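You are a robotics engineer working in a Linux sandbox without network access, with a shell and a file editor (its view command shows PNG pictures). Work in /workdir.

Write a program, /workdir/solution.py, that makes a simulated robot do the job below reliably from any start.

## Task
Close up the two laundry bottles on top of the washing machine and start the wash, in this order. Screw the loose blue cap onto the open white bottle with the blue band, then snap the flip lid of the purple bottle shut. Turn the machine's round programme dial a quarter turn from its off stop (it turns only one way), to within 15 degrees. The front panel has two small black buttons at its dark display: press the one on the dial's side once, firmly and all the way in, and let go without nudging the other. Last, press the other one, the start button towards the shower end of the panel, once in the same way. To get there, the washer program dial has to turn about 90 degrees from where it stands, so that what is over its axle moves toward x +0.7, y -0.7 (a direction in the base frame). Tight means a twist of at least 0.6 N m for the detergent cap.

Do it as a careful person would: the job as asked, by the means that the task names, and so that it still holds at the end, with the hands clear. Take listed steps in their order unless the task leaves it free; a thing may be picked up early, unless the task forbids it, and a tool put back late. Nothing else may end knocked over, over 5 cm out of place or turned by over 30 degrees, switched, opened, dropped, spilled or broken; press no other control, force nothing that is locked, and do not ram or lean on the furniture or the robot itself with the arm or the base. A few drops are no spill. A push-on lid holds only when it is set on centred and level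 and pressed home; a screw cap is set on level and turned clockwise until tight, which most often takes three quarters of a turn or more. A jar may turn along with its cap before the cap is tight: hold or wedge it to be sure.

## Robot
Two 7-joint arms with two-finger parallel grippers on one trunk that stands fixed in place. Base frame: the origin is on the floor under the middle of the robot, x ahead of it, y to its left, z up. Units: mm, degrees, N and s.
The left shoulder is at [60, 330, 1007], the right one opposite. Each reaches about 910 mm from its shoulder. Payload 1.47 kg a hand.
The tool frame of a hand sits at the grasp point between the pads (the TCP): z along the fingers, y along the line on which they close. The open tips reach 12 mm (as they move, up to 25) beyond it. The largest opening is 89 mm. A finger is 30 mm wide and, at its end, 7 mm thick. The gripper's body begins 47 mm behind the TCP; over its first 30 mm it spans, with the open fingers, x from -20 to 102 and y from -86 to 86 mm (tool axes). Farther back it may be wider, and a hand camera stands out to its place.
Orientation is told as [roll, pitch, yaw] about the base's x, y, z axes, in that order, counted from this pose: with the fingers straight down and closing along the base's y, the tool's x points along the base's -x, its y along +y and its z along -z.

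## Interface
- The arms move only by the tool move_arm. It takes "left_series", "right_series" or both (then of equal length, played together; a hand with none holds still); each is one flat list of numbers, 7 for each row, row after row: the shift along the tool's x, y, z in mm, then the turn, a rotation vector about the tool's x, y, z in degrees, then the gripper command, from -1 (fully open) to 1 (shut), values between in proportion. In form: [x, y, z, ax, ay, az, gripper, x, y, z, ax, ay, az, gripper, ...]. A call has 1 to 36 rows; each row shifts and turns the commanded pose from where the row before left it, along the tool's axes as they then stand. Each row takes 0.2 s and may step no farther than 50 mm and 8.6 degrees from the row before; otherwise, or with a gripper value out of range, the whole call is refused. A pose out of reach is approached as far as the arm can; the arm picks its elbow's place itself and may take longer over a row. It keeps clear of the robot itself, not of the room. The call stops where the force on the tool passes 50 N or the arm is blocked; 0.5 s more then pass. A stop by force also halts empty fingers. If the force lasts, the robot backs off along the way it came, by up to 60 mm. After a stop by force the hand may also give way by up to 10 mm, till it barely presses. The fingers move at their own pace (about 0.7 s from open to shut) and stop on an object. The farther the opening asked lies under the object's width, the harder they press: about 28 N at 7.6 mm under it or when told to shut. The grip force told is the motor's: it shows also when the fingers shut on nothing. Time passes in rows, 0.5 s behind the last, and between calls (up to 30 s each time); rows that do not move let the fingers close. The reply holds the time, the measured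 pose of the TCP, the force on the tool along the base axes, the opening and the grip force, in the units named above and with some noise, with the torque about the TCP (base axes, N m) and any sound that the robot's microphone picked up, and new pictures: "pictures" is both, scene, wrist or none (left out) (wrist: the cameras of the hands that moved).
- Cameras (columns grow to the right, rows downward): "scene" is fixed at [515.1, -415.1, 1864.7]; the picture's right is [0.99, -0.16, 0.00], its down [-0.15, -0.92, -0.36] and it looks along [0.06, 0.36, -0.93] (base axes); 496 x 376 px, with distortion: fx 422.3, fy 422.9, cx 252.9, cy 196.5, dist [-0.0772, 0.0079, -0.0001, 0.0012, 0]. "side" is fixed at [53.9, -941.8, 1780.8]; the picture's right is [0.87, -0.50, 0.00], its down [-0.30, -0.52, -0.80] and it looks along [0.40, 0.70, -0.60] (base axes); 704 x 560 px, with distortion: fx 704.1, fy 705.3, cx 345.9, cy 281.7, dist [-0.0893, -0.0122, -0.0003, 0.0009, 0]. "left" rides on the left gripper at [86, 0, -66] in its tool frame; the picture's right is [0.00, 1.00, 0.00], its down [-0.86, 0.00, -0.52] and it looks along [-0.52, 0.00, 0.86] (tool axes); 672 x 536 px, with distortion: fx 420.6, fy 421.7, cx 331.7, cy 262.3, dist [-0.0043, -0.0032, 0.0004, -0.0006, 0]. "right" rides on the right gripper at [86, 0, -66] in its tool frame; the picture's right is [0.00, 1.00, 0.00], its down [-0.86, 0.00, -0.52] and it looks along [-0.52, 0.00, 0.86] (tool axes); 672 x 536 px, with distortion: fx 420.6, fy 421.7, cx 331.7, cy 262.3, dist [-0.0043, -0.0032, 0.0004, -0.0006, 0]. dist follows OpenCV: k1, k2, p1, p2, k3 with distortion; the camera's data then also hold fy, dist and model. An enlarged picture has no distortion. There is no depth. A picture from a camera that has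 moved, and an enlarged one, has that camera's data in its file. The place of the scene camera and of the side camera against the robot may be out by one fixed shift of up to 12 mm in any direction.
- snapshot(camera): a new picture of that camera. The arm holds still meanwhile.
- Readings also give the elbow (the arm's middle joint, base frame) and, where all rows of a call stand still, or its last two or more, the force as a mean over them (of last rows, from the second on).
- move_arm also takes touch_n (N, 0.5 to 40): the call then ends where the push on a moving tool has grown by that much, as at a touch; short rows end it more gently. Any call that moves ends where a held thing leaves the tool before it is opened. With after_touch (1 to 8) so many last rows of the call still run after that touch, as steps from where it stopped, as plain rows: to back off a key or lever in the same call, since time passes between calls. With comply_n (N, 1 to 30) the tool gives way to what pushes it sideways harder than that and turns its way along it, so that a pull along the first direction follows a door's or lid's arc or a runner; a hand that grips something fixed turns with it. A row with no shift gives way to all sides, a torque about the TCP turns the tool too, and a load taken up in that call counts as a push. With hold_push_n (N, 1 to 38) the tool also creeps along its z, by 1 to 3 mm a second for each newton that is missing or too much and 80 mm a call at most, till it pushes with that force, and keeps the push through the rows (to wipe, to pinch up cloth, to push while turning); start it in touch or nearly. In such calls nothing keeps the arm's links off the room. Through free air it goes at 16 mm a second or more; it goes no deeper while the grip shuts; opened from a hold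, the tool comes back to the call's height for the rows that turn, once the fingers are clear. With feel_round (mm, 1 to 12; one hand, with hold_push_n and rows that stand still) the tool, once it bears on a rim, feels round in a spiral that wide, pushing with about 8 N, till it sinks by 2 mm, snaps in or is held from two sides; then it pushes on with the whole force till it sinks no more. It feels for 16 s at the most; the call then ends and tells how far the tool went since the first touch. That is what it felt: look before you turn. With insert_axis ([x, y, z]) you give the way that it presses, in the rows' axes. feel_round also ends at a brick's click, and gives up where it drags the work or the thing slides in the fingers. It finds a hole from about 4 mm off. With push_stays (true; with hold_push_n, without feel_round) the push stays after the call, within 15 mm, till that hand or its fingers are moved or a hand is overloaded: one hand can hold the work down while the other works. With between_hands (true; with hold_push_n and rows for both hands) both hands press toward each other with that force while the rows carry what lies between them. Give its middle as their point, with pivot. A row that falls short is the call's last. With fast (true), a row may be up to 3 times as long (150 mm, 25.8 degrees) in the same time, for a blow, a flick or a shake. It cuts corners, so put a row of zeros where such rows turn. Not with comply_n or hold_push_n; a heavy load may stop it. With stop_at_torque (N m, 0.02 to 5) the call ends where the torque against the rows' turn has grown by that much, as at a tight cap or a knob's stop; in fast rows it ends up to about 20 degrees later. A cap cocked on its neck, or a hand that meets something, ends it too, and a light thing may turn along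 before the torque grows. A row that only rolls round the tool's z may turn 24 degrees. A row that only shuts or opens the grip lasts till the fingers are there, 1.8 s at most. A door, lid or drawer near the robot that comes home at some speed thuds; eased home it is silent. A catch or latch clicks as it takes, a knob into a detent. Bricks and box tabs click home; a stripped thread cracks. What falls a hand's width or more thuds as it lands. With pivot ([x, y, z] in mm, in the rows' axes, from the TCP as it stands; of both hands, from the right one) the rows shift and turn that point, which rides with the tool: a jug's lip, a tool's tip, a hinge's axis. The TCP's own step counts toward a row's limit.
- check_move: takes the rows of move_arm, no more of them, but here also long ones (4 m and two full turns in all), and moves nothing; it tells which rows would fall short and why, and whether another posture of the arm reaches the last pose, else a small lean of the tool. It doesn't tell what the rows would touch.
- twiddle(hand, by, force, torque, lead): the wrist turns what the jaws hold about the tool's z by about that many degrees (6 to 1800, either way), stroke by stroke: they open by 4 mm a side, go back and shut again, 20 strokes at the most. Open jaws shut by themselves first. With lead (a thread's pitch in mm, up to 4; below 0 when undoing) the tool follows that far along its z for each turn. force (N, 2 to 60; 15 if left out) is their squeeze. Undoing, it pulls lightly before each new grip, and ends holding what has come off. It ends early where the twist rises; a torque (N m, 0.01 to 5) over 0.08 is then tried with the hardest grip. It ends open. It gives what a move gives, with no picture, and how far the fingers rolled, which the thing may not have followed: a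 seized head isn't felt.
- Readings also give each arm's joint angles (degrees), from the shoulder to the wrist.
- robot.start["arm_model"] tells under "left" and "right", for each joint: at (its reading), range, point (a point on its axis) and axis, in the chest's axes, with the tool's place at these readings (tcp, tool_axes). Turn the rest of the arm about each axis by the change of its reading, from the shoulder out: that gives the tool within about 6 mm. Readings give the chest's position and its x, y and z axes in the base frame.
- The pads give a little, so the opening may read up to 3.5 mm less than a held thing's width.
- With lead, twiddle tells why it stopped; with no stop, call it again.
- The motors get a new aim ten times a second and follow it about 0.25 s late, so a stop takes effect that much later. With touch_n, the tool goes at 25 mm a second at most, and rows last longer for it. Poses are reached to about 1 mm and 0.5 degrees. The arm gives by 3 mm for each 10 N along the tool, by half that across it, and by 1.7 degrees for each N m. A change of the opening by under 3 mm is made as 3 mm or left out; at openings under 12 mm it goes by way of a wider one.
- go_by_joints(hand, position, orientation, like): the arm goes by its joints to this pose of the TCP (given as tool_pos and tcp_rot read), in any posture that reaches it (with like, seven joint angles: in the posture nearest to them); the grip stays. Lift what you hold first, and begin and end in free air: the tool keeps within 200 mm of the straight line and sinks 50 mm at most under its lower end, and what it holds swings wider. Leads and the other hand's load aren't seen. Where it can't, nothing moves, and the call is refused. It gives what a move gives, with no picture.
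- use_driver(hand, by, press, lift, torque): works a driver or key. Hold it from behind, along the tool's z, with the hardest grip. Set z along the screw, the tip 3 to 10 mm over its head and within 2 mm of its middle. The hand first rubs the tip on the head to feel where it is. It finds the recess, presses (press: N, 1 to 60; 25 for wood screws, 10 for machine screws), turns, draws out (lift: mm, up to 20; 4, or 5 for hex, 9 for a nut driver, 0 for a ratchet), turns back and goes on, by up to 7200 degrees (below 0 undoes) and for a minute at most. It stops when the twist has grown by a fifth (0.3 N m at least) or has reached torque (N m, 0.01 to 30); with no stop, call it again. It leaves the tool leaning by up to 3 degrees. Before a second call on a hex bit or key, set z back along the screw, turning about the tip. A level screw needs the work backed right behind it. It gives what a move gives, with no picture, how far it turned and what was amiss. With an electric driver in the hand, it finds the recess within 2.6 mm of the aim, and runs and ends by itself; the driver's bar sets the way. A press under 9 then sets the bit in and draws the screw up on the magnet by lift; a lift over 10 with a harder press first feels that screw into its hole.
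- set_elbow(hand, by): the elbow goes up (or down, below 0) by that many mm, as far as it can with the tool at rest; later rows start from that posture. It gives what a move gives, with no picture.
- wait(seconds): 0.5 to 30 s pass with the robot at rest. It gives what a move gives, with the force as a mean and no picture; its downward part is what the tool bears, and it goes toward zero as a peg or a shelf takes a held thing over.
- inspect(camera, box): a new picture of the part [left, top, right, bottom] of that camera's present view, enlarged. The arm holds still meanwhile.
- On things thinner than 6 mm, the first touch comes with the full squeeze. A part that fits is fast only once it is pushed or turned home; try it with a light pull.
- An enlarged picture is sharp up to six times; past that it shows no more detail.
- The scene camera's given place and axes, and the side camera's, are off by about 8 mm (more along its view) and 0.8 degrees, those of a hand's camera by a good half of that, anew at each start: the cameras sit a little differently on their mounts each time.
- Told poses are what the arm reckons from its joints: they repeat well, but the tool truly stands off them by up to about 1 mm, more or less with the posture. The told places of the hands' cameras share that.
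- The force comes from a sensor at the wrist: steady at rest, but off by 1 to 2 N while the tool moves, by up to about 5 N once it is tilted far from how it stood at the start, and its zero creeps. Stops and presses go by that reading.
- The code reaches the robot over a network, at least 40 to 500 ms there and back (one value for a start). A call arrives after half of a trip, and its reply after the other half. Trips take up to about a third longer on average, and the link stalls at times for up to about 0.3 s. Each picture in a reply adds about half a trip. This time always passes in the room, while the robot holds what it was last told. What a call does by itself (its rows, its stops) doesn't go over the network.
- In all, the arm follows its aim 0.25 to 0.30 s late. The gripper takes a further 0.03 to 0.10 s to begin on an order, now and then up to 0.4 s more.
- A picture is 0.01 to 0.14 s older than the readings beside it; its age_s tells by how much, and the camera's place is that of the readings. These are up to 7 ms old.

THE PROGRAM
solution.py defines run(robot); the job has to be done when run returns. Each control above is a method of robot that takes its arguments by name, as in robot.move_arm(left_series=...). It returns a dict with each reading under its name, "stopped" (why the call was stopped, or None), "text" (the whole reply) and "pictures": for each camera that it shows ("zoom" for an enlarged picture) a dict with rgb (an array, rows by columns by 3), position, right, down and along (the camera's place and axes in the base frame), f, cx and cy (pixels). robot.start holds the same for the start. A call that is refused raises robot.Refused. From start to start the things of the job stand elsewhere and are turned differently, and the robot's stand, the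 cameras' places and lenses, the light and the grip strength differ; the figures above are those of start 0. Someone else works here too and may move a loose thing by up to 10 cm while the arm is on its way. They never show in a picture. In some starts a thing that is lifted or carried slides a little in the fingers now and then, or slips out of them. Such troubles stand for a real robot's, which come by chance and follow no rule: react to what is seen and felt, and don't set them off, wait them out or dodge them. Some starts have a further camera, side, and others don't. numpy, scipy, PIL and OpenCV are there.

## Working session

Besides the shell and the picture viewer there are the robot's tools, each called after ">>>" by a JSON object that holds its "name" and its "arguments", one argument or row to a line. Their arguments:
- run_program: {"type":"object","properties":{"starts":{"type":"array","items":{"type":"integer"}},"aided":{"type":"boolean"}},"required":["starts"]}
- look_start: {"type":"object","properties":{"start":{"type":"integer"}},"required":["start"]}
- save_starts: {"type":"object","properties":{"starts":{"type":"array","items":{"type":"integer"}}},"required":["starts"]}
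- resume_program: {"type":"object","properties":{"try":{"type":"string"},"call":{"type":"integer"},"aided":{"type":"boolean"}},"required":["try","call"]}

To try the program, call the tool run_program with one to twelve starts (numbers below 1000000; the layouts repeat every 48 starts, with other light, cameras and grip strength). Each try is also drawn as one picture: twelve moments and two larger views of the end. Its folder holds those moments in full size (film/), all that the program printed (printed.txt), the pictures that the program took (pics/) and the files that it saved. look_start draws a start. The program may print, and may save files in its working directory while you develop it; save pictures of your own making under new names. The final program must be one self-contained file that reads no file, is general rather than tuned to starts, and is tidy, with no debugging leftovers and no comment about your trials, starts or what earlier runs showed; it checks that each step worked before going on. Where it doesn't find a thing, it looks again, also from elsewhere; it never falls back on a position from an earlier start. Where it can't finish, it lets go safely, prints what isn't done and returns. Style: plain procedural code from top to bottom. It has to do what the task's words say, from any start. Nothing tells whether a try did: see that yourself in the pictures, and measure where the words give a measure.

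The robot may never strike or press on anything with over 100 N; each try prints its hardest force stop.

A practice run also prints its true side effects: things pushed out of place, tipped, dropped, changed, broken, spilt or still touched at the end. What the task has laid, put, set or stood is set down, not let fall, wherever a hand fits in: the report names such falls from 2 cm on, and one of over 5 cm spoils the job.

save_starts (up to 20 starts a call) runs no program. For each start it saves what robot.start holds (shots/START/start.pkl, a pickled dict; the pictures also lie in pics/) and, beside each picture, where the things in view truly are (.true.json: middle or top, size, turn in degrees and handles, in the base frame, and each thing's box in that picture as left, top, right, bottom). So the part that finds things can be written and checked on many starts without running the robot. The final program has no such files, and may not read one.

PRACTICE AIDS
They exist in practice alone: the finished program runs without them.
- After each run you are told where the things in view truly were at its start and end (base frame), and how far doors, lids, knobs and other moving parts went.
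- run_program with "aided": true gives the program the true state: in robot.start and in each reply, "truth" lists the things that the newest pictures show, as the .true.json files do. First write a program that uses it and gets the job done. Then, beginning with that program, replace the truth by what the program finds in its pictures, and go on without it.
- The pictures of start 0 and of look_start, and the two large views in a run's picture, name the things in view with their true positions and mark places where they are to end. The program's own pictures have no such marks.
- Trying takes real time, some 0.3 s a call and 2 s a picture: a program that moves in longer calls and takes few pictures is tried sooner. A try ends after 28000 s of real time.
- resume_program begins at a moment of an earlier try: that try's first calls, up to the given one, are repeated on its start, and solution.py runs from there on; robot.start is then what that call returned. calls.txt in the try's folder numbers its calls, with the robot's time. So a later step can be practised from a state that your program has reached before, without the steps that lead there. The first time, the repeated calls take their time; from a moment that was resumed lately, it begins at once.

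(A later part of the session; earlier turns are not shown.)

```bash
cd /workdir && ls && cat build.sh && wc -l p1_core.py p2_vision.py p3_things.py p4_job.py solution.py && cat p1_core.py
```

```text
bak2
build.sh
carve.py
dbg.py
dev.py
e1.py
e2.py
e3.py
e4.py
e5.py
e6.py
exp_drop.py
exp_head.py
fcal.pkl
fcal.py
fcal2.py
fedges.npy
kin.py
lg.sh
log.py
mont.py
off.py
old_cam.py
old_p4_a.txt
p1_core.py
p2_vision.py
p3_things.py
p4_job.py
pics
runs
shots
show.py
solution.py
start0
summ.py
t1.py
t10.py
t11.py
t12.py
t13.py
t14.py
t15.py
t16.py
t17.py
t18.py
t19.py
t2.py
t20.py
t21.py
t22.py
t23.py
t24.py
t25.py
t26.py
t27.py
t28.py
t29.py
t3.py
t30.py
t31.py
t32.py
t33.py
t34.py
t35.py
t36.py
t37.py
t4.py
t5.py
t6.py
t7.py
t8.py
t9.py
vox.pkl
xp.py
#!/bin/sh
cd /workdir; cat p1_core.py p2_vision.py p3_things.py p4_job.py $1 > solution.py; python -c "import ast;ast.parse(open('solution.py').read())"; wc -l solution.py
   516 p1_core.py
   259 p2_vision.py
   203 p3_things.py
   486 p4_job.py
  1557 solution.py
  3021 total
"""Close both laundry bottles on the washing machine and start the wash.

Millimetres, degrees, newtons. Once the washer is found, all geometry is in its frame: the origin is on the
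floor under the dial's axle, x runs along the panel towards the shower, y into the machine, z up.
Poses are 4 x 4 matrices.
"""
from types import SimpleNamespace

import cv2
import numpy as np
from scipy.ndimage import map_coordinates
from scipy.optimize import least_squares
from scipy.sparse.csgraph import dijkstra
from scipy.spatial.transform import Rotation

HANDS = ("left", "right")
X, Y, Z = np.eye(3)
FULL_OPENING = 89.0

# Dimensions of the washer.
TOP = 850.0
TOP_SIDES, TOP_DEPTH = (-297.0, 297.0), 335.0
DISPLAY = (106.5, 275.0), (742.0, 824.0)
DIAL, DIAL_SECTIONS = np.array([0, -20, 783.0]), [(-7, 22.5), (-3, 25.7), (3, 25.7), (6, 23)]
BUTTONS = {"temperature": np.array([135, -2.5, 758]), "start": np.array([248, -2.5, 758])}

# Dimensions of the things on it, each measured from the middle of its foot.
CAP_RADIUS, CAP_HEIGHT = 20.9, 22.0
BOTTLE_RADIUS, BAND, STRIPE = 40.0, (20.0, 35.0), 110.0
MOUTH_RADIUS, MOUTH_HEIGHT, CAP_SEAT, PITCH = 16.3, 190.0, 175.0, 4.0
PURPLE_SECTIONS = [(112, 46, 28.4), (155, 46, 28.4), (212.5, 29.5, 18)]
COLLAR_RADIUS, COLLAR = 18.4, (213.0, 231.0)
HINGE, LID, LID_OPEN = np.array([0, 18.8, 233]), (234.7, 240.0), 120.0

# A hand's camera in the tool frame, and the edges of one open finger that it sees: two ends, number of samples.
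MOUNT = np.array([[0, -0.85584, -0.51724, 86.64], [1, 0, 0, 0], [0, -0.51724, 0.85584, -66.51], [0, 0, 0, 1]])
FINGER_EDGES = [((13.66, 52.35, 10.79), (13.68, 52.40, -0.19), 8), ((13.69, 53.42, -6.19), (13.73, 53.50, -21.16), 10),
                ((13.36, 51.50, 12.61), (13.36, 48.50, 12.61), 4), ((10.99, 44.53, 12.00), (-10.01, 44.56, 11.99), 12),
                ((-15.05, 44.34, 5.97), (-15.07, 44.28, -20.04), 14)]

# Furniture round the washer: name, lowest corner, highest corner, rounding.
FURNITURE = [
    ("washer", (-298, -4, 0), (300, 600, TOP), 0),
    ("door", (-90, -35, 0), (90, 0, 734), 0),
    ("door", (-170, -50, 0), (170, 0, 716), 0),
    ("door", (-265, -60, 0), (265, 0, 670), 0),
    ("dial", (-18, -22, 765), (18, 0, 801), 8),
    ("shelves", (-322, 335, 0), (342, 600, 2200), 0),
    ("handles", (-45, 290, 1460), (75, 335, 1690), 0),
    ("jar", (204, 270, TOP), (204, 270, 975), 50),
    ("shower", (350, -440, 0), (1500, 700, 2200), 0),
    ("wall", (-2000, 560, 0), (2000, 900, 2500), 0),
    ("wall", (-2000, -1500, 0), (2000, -960, 2500), 0),
    ("wall", (-2000, -1500, 0), (-1120, 900, 2500), 0),
    ("floor", (-2000, -2000, 0), (2000, 2000, 560), 0),
]
# The robot's table, mast and head, and the space behind it, in the base frame.
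TRUNK = [((-110, -455, 0), (165, 455, 740), 0), ((-70, 0, 0), (-70, 0, 1700), 35),
         ((-70, -40, 1620), (40, 40, 1900), 70), ((-900, -900, 0), (-290, 900, 2500), 0)]
# Rows of spheres that cover the right arm with all joints at zero (the left is its mirror image),
# measured from the shoulder: link, first centre, last centre, radius, count.
ARM_SPHERES = [
    (0, (0, 0, -200), (0, 0, 0), 66, 4), (1, (0, 80, 0), (0, 75, 70), 58, 2), (1, (0, 35, 115), (0, 0, 135), 54, 2),
    (1, (0, 0, 180), (0, 0, 180), 48, 1), (2, (0, 5, 225), (45, 30, 288), 52, 3),
    (2, (52, -20, 293), (52, -20, 293), 48, 1), (3, (52, -65, 293), (52, -112, 293), 48, 2),
    (3, (15, -112, 332), (-25, -105, 372), 50, 2), (3, (-25, -55, 380), (-25, 8, 385), 52, 2),
    (3, (-25, 0, 435), (-25, 0, 480), 48, 2), (4, (-25, -35, 520), (-25, -55, 590), 42, 3),
    (4, (-25, -50, 635), (-25, 25, 635), 43, 3), (5, (-65, 0, 635), (-101, 0, 635), 44, 2),
    (5, (-101, 0, 670), (-101, 0, 740), 43, 3)]
PAD_SPHERES = 16
JOINT_WEIGHT = np.array([1.0, 1.0, 0.8, 0.8, 0.5, 0.5, 0.25])
TRAVEL_MARGIN = 30.0
STROKE, TIGHT = 90, 0.75

now = SimpleNamespace()


class Trouble(Exception):
    """A step could not be done."""


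# ------------------------------------------------------------------ geometry

def unit(vector):
    return np.asarray(vector, float) / np.linalg.norm(vector)


def placed(pose, points):
    return np.asarray(points, float) @ pose[:3, :3].T + pose[:3, 3]


def shift(vector):
    pose = np.eye(4)
    pose[:3, 3] = vector
    return pose


def turn(axis, degrees, centre=(0, 0, 0)):
    pose = np.eye(4)
    pose[:3, :3] = Rotation.from_rotvec(unit(axis) * np.radians(degrees)).as_matrix()
    pose[:3, 3] = centre - pose[:3, :3] @ centre
    return pose


def aimed(point, heading, dip, roll=0.0):
    """Tool pose at a point. With all angles zero it points along +y with its camera on top;
    heading turns it towards +x, dip points it down and roll turns it about its fingers."""
    level = np.eye(4)
    level[:3, :3] = np.stack([Z, X, Y], 1)
    return shift(point) @ turn(Z, -heading) @ turn(X, -dip) @ level @ turn(Z, roll)


def backed(pose, distance):
    return pose @ shift((0, 0, -distance))


def raised(pose, height):
    return shift((0, 0, height)) @ pose


def between(start, end, step=20.0, angle=5.0):
    """Poses along the straight move from start (left out) to end; both may be stacks of poses."""
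    start, end = np.broadcast_arrays(start, end)
    move = end[..., :3, 3] - start[..., :3, 3]
    spin = Rotation.from_matrix(end[..., :3, :3] @ np.swapaxes(start[..., :3, :3], -1, -2)).as_rotvec()
    count = int(np.ceil(max(1, np.linalg.norm(move, axis=-1).max() / step,
                            np.degrees(np.linalg.norm(spin, axis=-1).max()) / angle)))
    poses = np.repeat(start[None], count, 0)
    for pose, part in zip(poses, np.arange(1, count + 1) / count):
        pose[..., :3, 3] += move * part
        pose[..., :3, :3] = Rotation.from_rotvec(spin * part).as_matrix() @ start[..., :3, :3]
    return list(poses)


def ring(centre, radius, first=X, second=Y, count=48):
    angle = np.linspace(0, 2 * np.pi, count, endpoint=False)[:, None]
    return centre + radius * (np.cos(angle) * first + np.sin(angle) * second)


def apart(one, other):
    return np.linalg.norm((np.asarray(one) - other)[..., :2], axis=-1)


# ------------------------------------------------------------------ readings

def to_washer():
    return np.linalg.inv(now.washer)


def tool(hand):
    pose = shift(now.reading[hand + "_tool_pos"])
    pose[:3, :3] = Rotation.from_euler("xyz", now.reading[hand + "_tcp_rot"], degrees=True).as_matrix()
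    return to_washer() @ pose @ turn(Y, 180)


def joints(hand):
    return np.array(now.reading[hand + "_joint angles"], float)


def opening(hand):
    return now.reading[hand + "_grip_width"]


def force(hand):
    return to_washer()[:3, :3] @ now.reading[hand + "_ft_force"]


def torque(hand):
    return to_washer()[:3, :3] @ now.reading[hand + "_ft_torque"]


def other_hand(hand):
    return HANDS[1 - HANDS.index(hand)]


def shoulder(hand):
    return placed(to_washer(), now.arms[hand].points[0, :3])


# ------------------------------------------------------------------ arm model

def read_arm(start, hand):
    model = start["arm_model"][hand]
    chest = shift(start["chest position"])
    chest[:3, :3] = np.transpose(start["chest axes"])
    points = placed(chest, model["point"])
    axes = np.array([unit(chest[:3, :3] @ axis) for axis in model["axis"]])
    twists = np.zeros((7, 4, 4))
    twists[:, :3, :3] = np.cross(np.eye(3), axes[:, None])
    twists[:, :3, 3] = np.cross(points, axes)
    tcp = shift(model["tcp"])
    tcp[:3, :3] = Rotation.from_matrix(np.transpose(model["tool_axes"])).as_matrix()
    arm = SimpleNamespace(at=np.array(model["at"]), limits=np.array(model["range"]), twists=twists, axes=axes,
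                          points=np.c_[points, np.ones(7)], tcp=chest @ tcp)
    at_zero = link_poses(arm, np.zeros((1, 7)), np.eye(4))[0]
    mirror = [1, -1 if hand == "left" else 1, 1]
    spheres = [(link, placed(np.linalg.inv(at_zero[link]), points[0] + centre * mirror), radius)
               for link, first, last, radius, count in ARM_SPHERES for centre in np.linspace(first, last, count)]
    arm.links, arm.centres, arm.radii = (np.array(column) for column in zip(*spheres))
    return arm


def link_poses(arm, postures, frame):
    angle = np.radians(postures - arm.at)[..., None, None]
    poses = np.eye(4) + np.sin(angle) * arm.twists + (1 - np.cos(angle)) * (arm.twists @ arm.twists)
    for link in range(7):
        frame = poses[:, link] = frame @ poses[:, link]
    return poses


def tool_poses(hand, postures):
    arm = now.arms[hand]
    return link_poses(arm, np.atleast_2d(postures), to_washer())[:, 6] @ arm.tcp


def solve(hand, goals, postures, rounds):
    """Least joint motion from each posture to its goal pose. Returns the postures and which ones got there."""
    arm, frame = now.arms[hand], to_washer()
    postures = postures.copy()
    goals = np.broadcast_to(goals, (len(postures), 4, 4))
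    active = np.arange(len(postures))
    for _ in range(rounds):
        links = link_poses(arm, postures[active], frame)
        pose, goal = links[:, 6] @ arm.tcp, goals[active]
        spin = Rotation.from_matrix(goal[:, :3, :3] @ pose[:, :3, :3].transpose(0, 2, 1)).as_rotvec()
        error = np.c_[goal[:, :3, 3] - pose[:, :3, 3], 200 * spin]
        off = np.linalg.norm(error, axis=1) > 0.7
        active, links, pose, error = active[off], links[off], pose[off], error[off]
        if not len(active):
            break
        axes = np.einsum("nlij,lj->nli", links[..., :3, :3], arm.axes)
        levers = pose[:, None, :3, 3] - np.einsum("nlij,lj->nli", links[..., :3, :], arm.points)
        jacobian = np.concatenate([np.cross(axes, levers), 200 * axes], 2)
        damped = jacobian.transpose(0, 2, 1) @ jacobian + 60 * np.eye(6)
        change = np.degrees(jacobian @ np.linalg.solve(damped, error[..., None]))[..., 0]
        change *= np.minimum(1, 20 / np.abs(change).max(1, keepdims=True))
        postures[active] = np.clip(postures[active] + change, arm.limits[:, 0] + 5, arm.limits[:, 1] - 5)
    return postures, ~np.isin(np.arange(len(postures)), active)


def tip_reach(width):
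    """How far the fingertips stand beyond the TCP at an opening."""
    return np.sqrt(55 ** 2 - (width / 2 - 9) ** 2) - 30


def hand_spheres(width):
    """Spheres (x, y, z, radius) that cover a hand, in its tool frame; the fingers' ends come first."""
    half, tip = width / 2, tip_reach(width)
    pads = [(x, side * (half + 4), tip - back, 7) for side in (-1, 1) for x in (-9, 9) for back in (6, 16, 26, 36)]
    links = [(0, side * y, z, radius) for side in (-1, 1)
             for y, z, radius in ((half + 10, tip - 50, 17), (half + 24, tip - 72, 19), (half / 2 + 32, -80, 20))]
    body = [(0, y, -66, 21) for y in (-30, 0, 30)] + [(0, y, z, 37) for y in (-17, 17) for z in (-88, -118)]
    camera = [(92, 0, -78, 24), (62, 0, -103, 15), (-44, -10, -97, 25), (-44, 10, -97, 25)]
    return np.array(pads + links + body + camera, float)


def body_spheres(hand, postures, width):
    """Centres (posture, sphere, 3), radii and link numbers of the spheres of hand and arm."""
    arm, spheres = now.arms[hand], hand_spheres(width)
    links = np.r_[np.full(len(spheres), 6), arm.links]
    centres = np.r_[placed(arm.tcp, spheres[:, :3]), arm.centres]
    poses = link_poses(arm, postures, to_washer())
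    moved = np.empty((len(postures), len(links), 3))
    for link in range(7):
        moved[:, links == link] = centres[links == link] @ poses[:, link, :3, :3].transpose(0, 2, 1) \
            + poses[:, link, None, :3, 3]
    return moved, np.r_[spheres[:, 3], arm.radii], links


def loose_things():
    """The things on the washer in the form of FURNITURE. Till all are found, the whole top counts as taken."""
    cap_top = MOUTH_HEIGHT if now.cap_height is None else now.cap_height + CAP_HEIGHT
    lid = placed(lid_pose(now.lid_angle), LID[0] * Z)
    capsules = {"bottle": [((0, 0, 0), 115, 41), ((0, 0, 0), cap_top - 10, 24)],
                "cap": [((0, 0, 0), 20 if now.cap_lying else 4, 26)],
                "purple": [((-18, 0, 0), 165, 30), ((18, 0, 0), 165, 30), ((0, 0, 0), 190, 32), (lid, 0, 24)]}
    boxes = [(name, placed(pose, foot), placed(pose, foot) + length * Z, radius)
             for name, pose in now.things.items() for foot, length, radius in capsules.get(name, ())]
    if not {"bottle", "purple"} <= set(now.things):
        boxes.append(("unknown", (TOP_SIDES[0], 0, TOP), (TOP_SIDES[1], TOP_DEPTH, TOP + 280), 0))
    return boxes


def box_distance(points, low, high):
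    outside = points - np.clip(points, low, high)
    return np.sqrt(np.einsum("...i,...i", outside, outside))


def sphere_gaps(centres, radii, others, other_radii):
    square = (centres ** 2).sum(-1)[..., None] + (others ** 2).sum(-1)[..., None, :] \
        - 2 * centres @ np.swapaxes(others, -1, -2)
    return np.sqrt(np.maximum(square, 0)) - radii[:, None] - other_radii


def clearance(hand, postures, width=None, touch=(), ignore=()):
    """Smallest gap between the arm and anything else, for each posture.
    The fingers' ends may meet the things named in touch; those named in ignore are left out."""
    centres, radii, links = body_spheres(hand, np.atleast_2d(postures), opening(hand) if width is None else width)
    gaps = np.full(centres.shape[:2], np.inf)
    for name, low, high, rounding in FURNITURE + loose_things():
        if name not in ignore:
            part = slice(PAD_SPHERES if name in touch else 0, None)
            gaps[:, part] = np.minimum(gaps[:, part], box_distance(centres[:, part], low, high) - rounding)
    in_base = placed(now.washer, centres)
    for low, high, rounding in TRUNK:
        gaps = np.minimum(gaps, box_distance(in_base, low, high) - rounding - 10)
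    gaps = (gaps - radii)[:, links > 0].min(1)
    if "other arm" not in ignore:
        other = other_hand(hand)
        others, spare = body_spheres(other, joints(other)[None], opening(other)), 8 * (links < 6)
        gaps = np.minimum(gaps, sphere_gaps(centres, radii + spare, others[0][0], others[1] + spare).min((1, 2)))
    hand_end = (links == 6) & (np.arange(len(links)) >= PAD_SPHERES // 2)
    for far, near, spare in ((links >= 4, links <= 1, 10), (links == 6, (links == 2) | (links == 3), 5),
                             (hand_end & (radii < 30), links == 4, -10)):
        gaps = np.minimum(gaps, sphere_gaps(centres[:, far], radii[far], centres[:, near], radii[near]).min((1, 2))
                          - spare)
    return gaps


# ------------------------------------------------------------------ planning

def trace(hand, postures, waypoints, **shape):
    """Follow straight tool moves through the waypoints (posture, waypoint, 4, 4) as the arm would.
    Returns the last postures and, for each, the least clearance (-inf if it falls short) and joint reserve."""
    limits, postures = now.arms[hand].limits, postures.copy()
    gaps, reserve = np.full(len(postures), np.inf), np.full(len(postures), np.inf)
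    last = tool_poses(hand, postures)
    for waypoint in np.swapaxes(waypoints, 0, 1):
        for poses in between(last, waypoint):
            alive = np.flatnonzero(gaps > 0)
            if not len(alive):
                return postures, gaps, reserve
            after, reached = solve(hand, poses[alive], postures[alive], 8)
            reached &= np.abs(after - postures[alive]).max(1) < 22
            postures[alive] = after
            gaps[alive] = np.where(reached, np.minimum(gaps[alive], clearance(hand, after, **shape)), -np.inf)
            to_limit = np.minimum(after - limits[:, 0], limits[:, 1] - after).min(1)
            reserve[alive] = np.minimum(reserve[alive], np.minimum(to_limit, after[:, 3] - 12))
        last = waypoint
    return postures, gaps, reserve


def choose(hand, routes, costs=0.0, least=6.0, **shape):
    """Plans that run one of the routes (lists of tool poses), the best first: it keeps clearest of everything and
    begins near the present posture. The other arm counts only while it holds something; else it can make way."""
    routes, limits, here = np.array(routes), now.arms[hand].limits, joints(hand)
    costs = np.broadcast_to(costs, len(routes))
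    aside = () if now.holding[other_hand(hand)] else ("other arm",)
    wrists = routes[..., :3, 3] - 247 * routes[..., :3, 2]
    in_reach = np.flatnonzero((np.linalg.norm(wrists - shoulder(hand), axis=-1) < 700).all(1))
    if not len(in_reach):
        return []
    index = np.tile(in_reach, max(4, 600 // len(in_reach)))
    spread = now.random.choice([15, 40, 80], (len(index), 1)) * (np.arange(len(index)) >= len(in_reach))[:, None]
    seeds = np.clip(here + spread * now.random.normal(size=(len(index), 7)), limits[:, 0] + 20, limits[:, 1] - 20)
    entries, reached = solve(hand, routes[index, 0], seeds, 40)
    entry_gaps = clearance(hand, entries, ignore=aside)
    keep = reached & (entry_gaps > least)
    if not keep.any():
        return []
    index, entries, entry_gaps = index[keep], entries[keep], entry_gaps[keep]
    _, gaps, reserve = trace(hand, entries, routes[index], **{**shape, "ignore": shape.get("ignore", ()) + aside})
    effort = np.linalg.norm((entries - here) * JOINT_WEIGHT, axis=1)
    score = (np.minimum(gaps, 20) + 0.3 * np.minimum(np.minimum(gaps, entry_gaps), 40) + 0.6 * np.minimum(reserve, 25)
             - 0.07 * effort - costs[index])
    order = [i for i in np.argsort(-score) if gaps[i] > least and reserve[i] > 6]
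    return [SimpleNamespace(hand=hand, route=routes[index[i]], entry=entries[i], score=score[i], gap=gaps[i],
                            reserve=reserve[i], shape=shape) for i in order[:6]]


def choose_among(hands, routes, *arguments, **shape):
    plans = [plan for hand in hands for plan in choose(hand, routes, *arguments, **shape)]
    return sorted(plans, key=lambda plan: -plan.score)


def joint_steps(start, end, step):
    count = max(1, int(np.ceil(np.abs((end - start) * [1, 1, 1, 1, 1, 1, 0.4]).max() / step)))
    return np.linspace(start, end, count + 1)[1:]


def joint_way(hand, goal):
    """Postures that lead clear of everything to the goal posture (shortest way in a random roadmap), or None."""
    ends, limits = np.array([joints(hand), goal]), now.arms[hand].limits
    end_gaps = clearance(hand, ends)

    def spare(postures):
        from_ends = np.linalg.norm((postures[:, None] - ends) * JOINT_WEIGHT, axis=2)
        return clearance(hand, postures) - np.minimum(TRAVEL_MARGIN, (end_gaps - 2 + 0.5 * from_ends).min(1))

    for spread in (12, 25, 45):
        nodes = ends[0] + now.random.random((400, 1)) * (ends[1] - ends[0]) + now.random.normal(0, spread, (400, 7))
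        nodes = np.clip(nodes, limits[:, 0] + 12, limits[:, 1] - 12)
        nodes = np.r_[ends, nodes[spare(nodes) > 5][:80]]
        length = np.linalg.norm((nodes[:, None] - nodes) * JOINT_WEIGHT, axis=2) ** 1.1 + 8
        checked = set()
        for _ in range(200):
            before = dijkstra(length, indices=1, return_predecessors=True)[1]
            if before[0] < 0:
                break
            way = [0]
            while way[-1] != 1:
                way.append(before[way[-1]])
            for edge in zip(way, way[1:]):
                if edge not in checked and spare(joint_steps(*nodes[list(edge)], 2.5)).min() < 0:
                    length[edge] = length[edge[::-1]] = 0
                    break
                checked.add(edge)
            else:
                return nodes[way]
    return None


# ------------------------------------------------------------------ moving

def call(control, **arguments):
    now.reading = {**now.reading, "pictures": {}, "heard": "", **getattr(now.robot, control)(**arguments)}
    now.clicks += "click" in now.reading["heard"]
    for hand in HANDS:
        if now.holding[hand] == "cap" and opening(hand) < 30:
            now.holding[hand], now.cap_fell = None, True
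            raise Trouble("the cap has slipped out of the fingers")
    return now.reading


def play(hand, rows, **options):
    """Run rows of tool steps (x, y, z, ax, ay, az) at the hand's present grip. Returns why they stopped, or None."""
    for first in range(0, len(rows), 36):
        series = [float(value) for row in rows[first:first + 36] for value in (*row, now.grip[hand])]
        if call("move_arm", **{hand + "_series": series}, **options)["stopped"]:
            return now.reading["stopped"]
    return None


def glide(hand, *waypoints, step=30.0, angle=7.0, **options):
    """Move the tool in straight lines through the waypoints and let it settle. Returns why it stopped, or None."""
    poses = [tool(hand)]
    for waypoint in waypoints:
        poses += between(poses[-1], waypoint, step, angle)
    steps = [np.linalg.inv(before) @ after for before, after in zip(poses, poses[1:])]
    rows = [np.r_[each[:3, 3], Rotation.from_matrix(each[:3, :3]).as_rotvec(degrees=True)] for each in steps]
    return play(hand, rows + 2 * [np.zeros(6)], **options)


def set_opening(hand, width, **options):
    now.grip[hand] = 1 - 2 * width / FULL_OPENING
    return play(hand, np.zeros((2, 6)), **options)


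def walk(hand, way):
    """Go along a joint way in short steps; in long ones the arm may settle for quite another posture."""
    if way is None:
        return False
    for posture in np.concatenate([joint_steps(start, end, 10) for start, end in zip(way, way[1:])]):
        pose = now.washer @ tool_poses(hand, posture)[0] @ turn(Y, 180)
        angles = Rotation.from_matrix(pose[:3, :3]).as_euler("xyz", degrees=True)
        try:
            call("go_by_joints", hand=hand, position=pose[:3, 3].tolist(), orientation=angles.tolist(),
                 like=posture.tolist())
        except now.robot.Refused:
            return False
        if now.reading["stopped"] or np.abs(joints(hand) - posture).max() > 12:
            return False
    return True


def runs_well(plan, posture):
    """Whether the plan's route can be run from a posture about as well as planned, with the other arm where it is."""
    _, gap, reserve = trace(plan.hand, posture[None], plan.route[None], **plan.shape)
    return gap[0] > min(0.8 * plan.gap, 20) and reserve[0] > min(0.8 * plan.reserve, 15)


def go_to(plan):
    """Bring the hand to the first pose of a plan: straight if that will do, else by a way round."""
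    hand = plan.hand
    end, gap, reserve = trace(hand, joints(hand)[None], plan.route[None, :1])
    end_gap = min(clearance(hand, [joints(hand), plan.entry]).min() - 2, TRAVEL_MARGIN)
    if gap[0] > max(end_gap, 0) and reserve[0] > 6 and runs_well(plan, end[0]):
        if glide(hand, plan.route[0]):
            return False
    elif not runs_well(plan, plan.entry) or not walk(hand, joint_way(hand, plan.entry)):
        return False
    return np.abs(tool(hand) - plan.route[0]).max() < 3 and runs_well(plan, joints(hand))


def park(hand):
    """Take an arm back to its own side of the robot."""
    side = 1 if hand == "left" else -1
    poses = [to_washer() @ aimed((ahead, side * out, 1270), heading, 90)
             for ahead in (240, 300) for out in (400, 470) for heading in range(0, 360, 45)]
    return any(go_to(plan) for plan in choose(hand, [[pose] for pose in poses], least=20))


def enter(plans):
    """Bring a hand to the first pose of the best plan that it finds a way to, and return that plan."""
    parked = set()
    for plan in plans:
        other = other_hand(plan.hand)
        if go_to(plan):
            return plan
        if not now.holding[other] and other not in parked:
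            parked.add(other)
            if park(other) and go_to(plan):
                return plan
    raise Trouble("the arms find no clear way there")


def begin(robot):
    now.robot, now.reading, now.random = robot, robot.start, np.random.default_rng(0)
    now.washer, now.things, now.cap_height, now.lid_angle = np.eye(4), {}, None, LID_OPEN
    now.arms = {hand: read_arm(robot.start, hand) for hand in HANDS}
    now.grip, now.holding = dict.fromkeys(HANDS, -1.0), dict.fromkeys(HANDS)
    now.in_hand, now.cap_fell, now.cap_lying = None, False, False
    now.clicks, now.turned, now.bottle_home, now.off_stop, now.pressed = 0, 0.0, None, None, set()
    now.mounts, now.mount_fit, now.brightest = {}, dict.fromkeys(HANDS, 0.55), {}
    for hand in HANDS:
        calibrate(hand, robot.start["pictures"][hand])
```

```bash
cd /workdir && cat p4_job.py
```

```text
# ------------------------------------------------------------------ taking hold

def move(hand, *waypoints, **options):
    if glide(hand, *waypoints, **options):
        raise Trouble("the " + hand + " hand was stopped on its way")


def plans_at(pose, hands, routes, **options):
    return choose_among(hands, pose @ np.array(routes), **options)


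def approach(name, hands, **routes):
    """Bring a hand before a thing on one of the routes (given in the thing's frame), looking at it from the first
    two poses and starting over if it has been moved. Returns the hand and the route as the thing now stands."""
    if name not in now.things:
        find_again(name)
    for _ in range(3):
        planned = now.things[name]
        plan = enter(plans_at(planned, hands, **routes))
        hand, route = plan.hand, plan.route
        for stage in (0, 1):
            if stage and glide(hand, route[1]):
                break
            seen = look(hand, name)
            route = now.things[name] @ np.linalg.inv(planned) @ plan.route
            if not seen or np.abs(route - plan.route).max() > 12:
                break
        else:
            return hand, route
        move(hand, plan.route[0])
        if not look(hand, name):
            find_again(name)
    raise Trouble("the " + name + " could not be approached")


def find_again(name):
    if name == "panel":
        return find_panel()
    return survey([name], [hand for hand in HANDS if now.holding[hand] != "bottle"])


def take(hand, name, route, widths):
    """Go in from the second pose of a route to the third and grip. Comes out again if that finds nothing to hold."""
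    if not glide(hand, route[2], step=8, touch_n=6):
        set_opening(hand, 0)
        if widths[0] < opening(hand) < widths[1]:
            now.holding[hand] = name
            return
    set_opening(hand, min(widths[1] + 20, FULL_OPENING))
    move(hand, route[1], route[0])
    raise Trouble("the " + name + " could not be gripped")


def release(hand, width, distance):
    set_opening(hand, width)
    now.holding[hand] = None
    move(hand, backed(tool(hand), distance))
    set_opening(hand, FULL_OPENING)


def pinch(height, heading, dip):
    """The tool pose that grips a cap or neck, with the fingers' lowest corners just above its lower rim."""
    ahead = 12 * np.cos(np.radians(dip)) - 15 * np.sin(np.radians(dip))
    return turn(Z, -heading) @ aimed((0, ahead, height + 4), 0, dip) @ shift((15, 0, -tip_reach(2 * CAP_RADIUS)))


def way_in(pose, far=110, near=45):
    return [backed(pose, far), backed(pose, near), pose]


def free_spots(radius, goal):
    """Places on the washer's top with room for a thing of that radius, the nearest to a goal first."""
    grid = np.stack(np.meshgrid(np.arange(-230, 231, 35), np.arange(70, 290, 35), TOP), -1).reshape(-1, 3)
    return [spot for spot in grid[np.argsort(apart(grid, goal))] if room(spot) > radius]


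def room(points):
    """How far each point on the washer's top is from the shelves and from all things but the white bottle."""
    return np.min([box_distance(points, low, high) - rounding for name, low, high, rounding in FURNITURE + loose_things()
                   if name in ("cap", "purple", "jar", "shelves")], 0)


# ------------------------------------------------------------------ moving the white bottle

def holding_routes():
    grips = [(heading, dip) for heading in range(-40, 141, 12) for dip in (0, 6)]
    return dict(routes=[way_in(aimed((80 - dip) * Z, heading, dip), 120, 70) for heading, dip in grips],
                costs=[0.3 * dip for _, dip in grips], width=FULL_OPENING, ignore=("bottle",))


def screwing_routes():
    grips = [pinch(CAP_SEAT, heading, 90) for heading in range(0, 360, 15)]
    return dict(routes=[way_in(grip, 90) + [grip @ turn(Z, STROKE)] for grip in grips], width=64, touch=("bottle",))


def carrying_routes(way):
    grips = [(heading, dip) for heading in range(-30, 151, 12) for dip in (0, 15, 30, 50, 70)]
    poses = [pinch(CAP_SEAT - 5, *grip) for grip in grips]
    ends = [shift(way) @ pose for pose in poses]
    return dict(routes=[way_in(pose, 100) + [raised(pose, 8), raised(end, 8), end, backed(end, 70)]
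                        for pose, end in zip(poses, ends)],
                costs=[0.1 * abs(dip - 30) for _, dip in grips], width=64, ignore=("bottle",))


def find_work_spot():
    """The place nearest to the white bottle where one hand can screw while the other holds; and that hand."""
    standing_at = now.things["bottle"]
    place = standing_at[:3, 3]
    try:
        for spot, reach, least in [(place, 640, 12)] + [(spot, 615, 20) for spot in free_spots(90, place)]:
            pose = now.things["bottle"] = shift(spot)
            for capper in sorted(HANDS, key=lambda hand: apart(shoulder(hand), spot)):
                if (apart(shoulder(capper), spot) < reach and apart(shoulder(other_hand(capper)), spot) < reach + 210
                        and plans_at(pose, [capper], least=least, **screwing_routes())
                        and plans_at(pose, [other_hand(capper)], least=least, **holding_routes())):
                    return spot, capper
    finally:
        now.things["bottle"] = standing_at
    raise Trouble("there is no place where both hands reach the white bottle")


def next_leg(goal):
    """The routes that take the white bottle in a straight line to a goal, or else as near to it as can be."""
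    pose, place = now.things["bottle"], now.things["bottle"][:3, 3]
    gaps = [plan.gap for plan in plans_at(pose, HANDS, least=1, **carrying_routes(np.zeros(3)))]
    for spot in [goal, *ring(goal, 15, count=8), *ring(goal, 28, count=8), *free_spots(BOTTLE_RADIUS + 20, goal)]:
        if (gaps and apart(spot, goal) < apart(place, goal) - 5 and room(spot) > BOTTLE_RADIUS + 15
                and room(line(place, spot, 30)).min() > min(BOTTLE_RADIUS + 12, room(place) - 2)):
            plans = plans_at(pose, HANDS, least=min(0.7 * max(gaps), 10), **carrying_routes(spot - place))
            routes = [np.linalg.inv(pose) @ plan.route for plan in plans if plan.reserve > 15]
            if routes:
                return dict(routes=routes[:4], least=1, **plans[0].shape)
    raise Trouble("the white bottle can't be carried")


def carry_bottle(goal):
    """Take the white bottle by its neck and stand it at a goal, or nearer to it. Leaves it if it has been moved."""
    place = now.things["bottle"][:3, 3]
    hand, route = approach("bottle", HANDS, **next_leg(goal))
    if apart(now.things["bottle"][:3, 3], place) > 20:
        return move(hand, route[0])
    set_opening(hand, 64)
    take(hand, "bottle", route, (30, 47))
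    if now.bottle_home is None:
        now.bottle_home = now.things["bottle"][:3, 3]
    glide(hand, route[3], route[4], step=12)
    glide(hand, raised(tool(hand), route[5][2, 3] - tool(hand)[2, 3] - 1), step=2, touch_n=6)
    now.things["bottle"] = shift(np.r_[tool(hand)[:2, 3] - route[2][:2, 3], 0]) @ now.things["bottle"]
    release(hand, 64, 70)
    return look(hand, "bottle") or find_again("bottle")


def bring_bottle_in_reach():
    """Returns the hand that is to screw."""
    for _ in range(5):
        spot, capper = find_work_spot()
        if apart(spot, now.things["bottle"][:3, 3]) < 1:
            return capper
        carry_bottle(spot)
    raise Trouble("the white bottle could not be brought within reach")


def put_bottle_back():
    for _ in range(5):
        if now.bottle_home is None or apart(now.bottle_home, now.things["bottle"][:3, 3]) < 38:
            return
        carry_bottle(now.bottle_home)
    raise Trouble("the white bottle is not back in its place")


# ------------------------------------------------------------------ the white bottle's cap

def cap_in_hand(hand, guess):
    """The held cap's pose in the tool frame as the latest view shows it, and the picture's rows that it spans."""
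    view = SimpleNamespace(**{**vars(now.view), "depth": np.full(now.view.depth.shape, np.inf)})
    pose, _ = align(view, tool(hand) @ guess, cap_outline, (4, 0.5, 4, 0, 4, 0), 8)
    rows = project(view, pose, drum(CAP_RADIUS, 0, CAP_HEIGHT))[:, 1]
    return np.linalg.inv(tool(hand)) @ pose, np.array([rows.min(), rows.max()])


def cap_routes():
    """Ways to pinch the cap across its diameter, with the hand on the side of one of its ends."""
    if now.cap_lying:
        grips = [(heading, dip, roll) for heading in (0, 180) for dip, roll in ((35, 0), (55, 180))]
    else:
        grips = [(heading, dip, 0) for heading in range(0, 360, 20) for dip in (90, 75, 60, 45)]
    lie = on_side() if now.cap_lying else np.eye(4)
    poses = [turn(Z, heading) @ lie @ pinch(0, 90, dip) @ turn(Z, roll) for heading, dip, roll in grips]
    return dict(routes=[way_in(pose) + [raised(pose, 60)] for pose in poses],
                costs=[0.5 * (90 - dip) for _, dip, _ in grips], width=64, touch=("cap", "washer"))


def take_cap(hand, route, middle, axis):
    """Grip the cap, whose axis points to the hand's side, and note its pose in the tool frame."""
    set_opening(hand, 64)
    take(hand, "cap", route, (38, 47))
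    cap, across = shift(middle - CAP_HEIGHT / 2 * axis), route[2][:3, 1]
    cap[:3, :3] = np.c_[np.cross(across, axis), across, axis]
    now.in_hand = np.linalg.inv(tool(hand)) @ cap
    now.in_hand[1, 3] = 0
    now.things.pop("cap", None)


def hand_over(giver):
    """Pass the cap before the chest to the other hand, which takes it by its far end. Returns that hand."""
    taker = other_hand(giver)
    park(taker)
    places = [to_washer() @ aimed((ahead, 0, height), 0 if giver == "left" else 180, dip)
              for ahead in (350, 430) for height in (1200, 1280) for dip in (-15, 15)]
    enter(choose(giver, [[place @ turn(Z, roll) @ np.linalg.inv(now.in_hand)]
                         for place in places for roll in range(0, 360, 45)], least=25))
    cap = tool(giver) @ now.in_hand @ turn(Y, 180, CAP_HEIGHT / 2 * Z)
    route = enter(choose(taker, [way_in(cap @ pinch(0, heading, 35)) for heading in (0, 180)], width=64)).route
    move(taker, route[1])
    take_cap(taker, route, placed(cap, CAP_HEIGHT / 2 * Z), cap[:3, 2])
    release(giver, 64, 90)
    return taker


def put_cap_down(hand):
    """Stand the held cap on a free spot that is near to both arms."""
    near = (shoulder("left") + shoulder("right")) / 2
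    spots = [spot for spot in free_spots(60, near) if apart(spot, now.things["bottle"][:3, 3]) > 120][:12]
    poses = [shift(spot) @ turn(Z, angle) @ np.linalg.inv(now.in_hand) for spot in spots for angle in range(0, 360, 20)]
    plan = enter(choose(hand, [[raised(pose, 70), pose, backed(pose, 90)] for pose in poses],
                        [0.05 * apart(pose[:3, 3], near) for pose in poses], width=64, touch=("washer",)))
    glide(hand, raised(plan.route[1], -6), step=4, touch_n=3)
    now.things["cap"], now.cap_lying = shift((plan.route[1] @ now.in_hand)[:3, 3]), False
    release(hand, 64, 90)


def pick_cap(capper):
    """Lift the cap with the capper, and return how it looks in that hand.
    One that lies on its side, upside down or out of the capper's reach is first stood upright nearby."""
    for _ in range(4):
        if "cap" not in now.things:
            find_again("cap")
        lying, routes = now.cap_lying, cap_routes()
        hand = capper if plans_at(now.things["cap"], [capper], **routes) else other_hand(capper)
        _, route = approach("cap", [hand], **routes)
        if now.cap_lying != lying:
            move(hand, route[0])
            continue
        foot = now.things["cap"]
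        axis = -np.sign(route[2][:3, 2] @ foot[:3, 0]) * foot[:3, 0] if lying else Z
        take_cap(hand, route, foot[:3, 3] + (CAP_RADIUS if lying else CAP_HEIGHT / 2) * Z, axis)
        wrong_end = now.cap_fell and is_hollow(now.view, tool(hand) @ now.in_hand)
        now.view = snapshot(hand)
        first_seen = cap_in_hand(hand, now.in_hand)
        move(hand, route[3], step=15)
        if hand == capper and not lying and not wrong_end:
            return first_seen
        put_cap_down(hand_over(hand) if wrong_end else hand)
    raise Trouble("the cap could not be picked up the right way round")


def bring_cap_over_neck(hand):
    """Fetch the cap, and return the tool pose that holds it just above the neck, allowing for any slide."""
    (first_pose, first_rows), as_taken = pick_cap(hand), now.in_hand
    for _ in range(3):
        planned = now.in_hand
        poses = [turn(Z, angle) @ raised(np.linalg.inv(planned), MOUTH_HEIGHT) for angle in range(0, 360, 15)]
        routes = [way_in(pose, 110, 90)[:2] + [raised(pose, 10), raised(pose, -15)] for pose in poses]
        _, route = approach("bottle", [hand], routes=routes, touch=("bottle",))
        pose, rows = cap_in_hand(hand, planned @ np.linalg.inv(as_taken) @ first_pose)
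        now.in_hand = pose @ np.linalg.inv(first_pose) @ as_taken if np.abs(rows - first_rows).max() > 4 else as_taken
        if planned[:3, 2] @ now.in_hand[:3, 2] > np.cos(np.radians(4)):
            break
    return route[2] @ planned @ np.linalg.inv(now.in_hand)


def rim_contact(hand):
    """Bear down a little on a cap that has landed on the neck's rim. Returns the side on which it bears."""
    slack_force, slack_torque = force(hand), torque(hand)
    glide(hand, raised(tool(hand), -3), step=1)
    lever = tool(hand)[:3, :3] @ now.in_hand[:3, 3] / 1000
    return unit(np.cross(Z, torque(hand) - slack_torque - np.cross(lever, force(hand) - slack_force)) + 1e-6 * X)


def set_cap_on():
    """Set the cap on the bottle's neck; where it lands on the rim, feel for the middle."""
    if now.cap_height is not None:
        return
    hand = bring_bottle_in_reach()
    above = bring_cap_over_neck(hand)
    for _ in range(10):
        move(hand, above, step=15)
        if not glide(hand, raised(above, -31), step=2, touch_n=3):
            break
        if (tool(hand) @ now.in_hand)[2, 3] < TOP + (CAP_SEAT + MOUTH_HEIGHT) / 2:
            now.cap_height = CAP_SEAT
            return release(hand, 64, 90)
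        above[:2, 3] = tool(hand)[:2, 3] + 1.3 * rim_contact(hand)[:2]
        move(hand, raised(tool(hand), 20), step=10)
    move(hand, raised(tool(hand), 20), backed(above, 80))
    raise Trouble("the cap does not go onto the neck")


def screw_cap():
    """One hand holds the bottle; the other turns the cap, stroke by stroke, till it is tight.
    A cap that resists early may only be cocked, and is tried again with a fresh grip."""
    capper = bring_bottle_in_reach()
    holder = other_hand(capper)
    take(holder, "bottle", approach("bottle", [holder], **holding_routes())[1], (60, 85))
    _, route = approach("bottle", [capper], **screwing_routes())
    set_opening(capper, 56)
    stops = 0
    for _ in range(10):
        grip = raised(route[2], -PITCH * min(now.turned / 360, 1))
        move(capper, grip, step=10, angle=8)
        slack = torque(capper)[2]
        now.holding[capper] = "bottle"
        set_opening(capper, 0)
        stopped = play(capper, [(0, 0, PITCH * 3 / 360, 0, 0, 3)] * (STROKE // 3), stop_at_torque=0.85)
        resists = "torque" in (stopped or "") or torque(capper)[2] - slack > TIGHT
        stops = stops + 1 if resists else 0
        now.turned += Rotation.from_matrix(grip[:3, :3].T @ tool(capper)[:3, :3]).as_rotvec(degrees=True)[2]
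        set_opening(capper, 56)
        tight = stops >= (1 if now.turned > 240 else 3)
        if tight:
            break
    release(capper, 56, 90)
    now.cap_height = CAP_SEAT - PITCH
    look(capper, "bottle")
    release(holder, FULL_OPENING, 110)
    if not tight:
        raise Trouble("the cap does not come tight")


# ------------------------------------------------------------------ the purple bottle's lid

def lid_route(heading, dip):
    """Shut fingers come in behind the open lid, sweep it over and stop just above its front."""
    corner = placed(aimed((0, 0, 0), heading, dip), (-15, 7 * np.sign(heading), tip_reach(0)))
    points = [placed(lid_pose(angle), HINGE + (past * np.sign(heading), -lever, 8))
              for angle, lever, past in ((150, 40, 6), (110, 32, 6), (90, 32, 6), (70, 32, 6), (50, 33, 6), (30, 37, 4),
                                         (15, 44, 1))]
    poses = [aimed(point - corner, heading, dip) for point in points]
    return [backed(poses[0], 90), backed(poses[0], 60), *poses, raised(poses[-1], -12), raised(poses[-1], 30),
            backed(raised(poses[-1], 30), 90)]


def shut_lid():
    if now.lid_angle == 0:
        return
    ways = [(heading, dip) for heading in (50, 65, 80, 95, 110, 125, -55, -75, -95) for dip in (6, 12, 20, 30, 40)]
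    hand, route = approach("purple", HANDS, routes=[lid_route(*way) for way in ways], width=0, touch=("purple",),
                           costs=[0.15 * abs(abs(heading) - 90) + 0.15 * abs(dip - 25) for heading, dip in ways])
    set_opening(hand, 0)
    clicks, push = now.clicks, 0
    if not glide(hand, *route[2:-3], step=5, touch_n=6) and glide(hand, raised(route[-3], -6), step=2, touch_n=4):
        for push in (20, 28, 34, 38):
            play(hand, np.zeros((12, 6)), hold_push_n=push, insert_axis=(tool(hand)[:3, :3].T @ -Z).tolist())
            if now.clicks > clicks:
                now.lid_angle = 0
                break
    move(hand, raised(tool(hand), 20 + 1.2 * push), step=10)
    move(hand, backed(tool(hand), 90))
    set_opening(hand, FULL_OPENING)
    if now.lid_angle or not look(hand, "purple"):
        raise Trouble("the lid does not snap shut")


# ------------------------------------------------------------------ the panel

def pointer_angle():
    """Where the dial's red mark points in the latest view, clockwise from straight up."""
    angles = np.radians(np.arange(0, 360, 2))
    spokes = np.c_[np.sin(angles), 0 * angles, np.cos(angles)]
    points = DIAL + DIAL_SECTIONS[0][0] * Y + np.arange(10, 21)[:, None, None] * spokes
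    red = np.nan_to_num(lookup(now.view, "red", placed(from_camera(now.view, now.things["panel"]), points))).mean(0)
    if red.max() < 0.1:
        raise Trouble("the dial's mark is not to be seen")
    middle = np.clip(red - 0.5 * red.max(), 0, None) @ spokes
    return np.degrees(np.arctan2(middle[0], middle[2]))


def turn_dial():
    """Turn the dial till its mark stands a quarter turn clockwise of where it first stood."""
    routes, costs = [], []
    for dip in (0, 15, 30):
        for roll in range(-135, 46, 15):
            grip = turn(Y, roll, DIAL) @ backed(aimed(DIAL, 0, dip), 15)
            turns = [turn(Y, angle, DIAL) @ grip for angle in (30, 60, 90)]
            routes.append(way_in(grip, 80, 40) + turns + [backed(turns[-1], 70)])
            costs.append(0.15 * dip)
    hand, route = approach("panel", HANDS, routes=routes, costs=costs, least=2, width=66, touch=("dial",))
    if now.off_stop is None:
        now.off_stop = pointer_angle()
    by, dial = now.off_stop + 90 - pointer_angle(), placed(now.things["panel"], DIAL)
    if abs(by) < 8:
        return move(hand, route[0])
    set_opening(hand, 66)
    take(hand, "dial", route, (46, 56))
    glide(hand, *(turn(now.things["panel"][:3, 1], angle, dial) @ route[2] for angle in np.linspace(0, by, 19)[1:]))
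    release(hand, 66, 70)
    if not look(hand, "panel") or abs(now.off_stop + 90 - pointer_angle()) > 8:
        raise Trouble("the dial does not stand at a quarter turn")


def digits():
    """How bright the display is, place by place, in the latest view."""
    points = np.stack(np.meshgrid(np.arange(135, 246, 2), 0, np.arange(778, 816, 2)), -1).reshape(-1, 3)
    return -lookup(now.view, "dark", placed(from_camera(now.view, now.things["panel"]), points))


def press_button(name):
    """Press with one edge of the shut fingers' ends, which lies parallel to the panel. The press has counted
    if the button clicked or the display changed; it is then never repeated."""
    if name in now.pressed:
        return
    ways = [(roll, tilt) for roll in range(-60, 61, 20) for tilt in (18, 28, 38, 48)]
    poses = [shift(BUTTONS[name]) @ turn(Y, roll) @ aimed((0, 0, 0), 0, tilt) @ shift((-15, 0, -tip_reach(0)))
             for roll, tilt in ways]
    hand, route = approach("panel", HANDS, routes=[way_in(pose, 110, 70)[:2] + [shift(-10 * Y) @ pose, pose] for pose in poses],
                           costs=[0.1 * abs(roll) + 0.3 * tilt for roll, tilt in ways], width=0, touch=("washer",))
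    set_opening(hand, 0)
    look(hand, "panel")
    before = digits()
    move(hand, route[2], step=15)
    normal = now.things["panel"][:3, 1]
    inward, slack = np.r_[tool(hand)[:3, :3].T @ normal, 0, 0, 0], force(hand)
    depth, push, firm, clicks = 0, 0, 36, now.clicks
    while push < firm and depth < 50:
        stopped = play(hand, [1.5 * inward] * (2 if depth else 6))
        depth, push = depth + (3 if depth else 9), (slack - force(hand)) @ normal
        if now.clicks > clicks and name not in now.pressed:
            firm = np.clip(push + 12, 18, firm)
            now.pressed.add(name)
        if stopped:
            break
    play(hand, [-depth / 4 * inward] * 4)
    move(hand, route[1])
    if look(hand, "panel") and np.mean(np.abs(digits() - before) > 0.4) > 0.12:
        now.pressed.add(name)
    move(hand, route[0])
    set_opening(hand, FULL_OPENING)
    if name not in now.pressed:
        del now.things["panel"]
        raise Trouble("the " + name + " button did not answer")


# ------------------------------------------------------------------ the job

def let_go():
    """Open both hands. A held cap is first put back on the washer's top; from anything else the hand draws back."""
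    for hand in sorted(HANDS, key=lambda hand: -tool(hand)[2, 3]):
        if now.holding[hand] == "cap":
            put_cap_down(hand)
        if now.holding[hand]:
            release(hand, FULL_OPENING, 90 * (opening(hand) > 30))
        set_opening(hand, FULL_OPENING)


def attempt(step):
    """Try a step up to six times; each step takes up the work where it stands. Returns whether it is done."""
    for _ in range(6):
        try:
            step()
            return True
        except (Trouble, now.robot.Refused) as trouble:
            print("Trouble:", trouble)
        try:
            let_go()
        except (Trouble, now.robot.Refused) as trouble:
            print("Trouble in letting go:", trouble)
    return False


def run(robot):
    begin(robot)
    steps = [("find the washer and the things on it", find_everything), ("set the cap on", set_cap_on),
             ("screw the cap tight", screw_cap), ("shut the flip lid", shut_lid),
             ("put the white bottle back", put_bottle_back), ("turn the dial", turn_dial),
             ("press the temperature button", lambda: press_button("temperature")),
             ("press the start button", lambda: press_button("start"))]
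    undone = []
    for number, (task, step) in enumerate(steps):
        if not attempt(step):
            undone.append(task)
            if step is not put_bottle_back:
                undone += [later for later, _ in steps[number + 1:]]
                break
    print("Not done: " + "; ".join(undone) if undone else "All done.")
```

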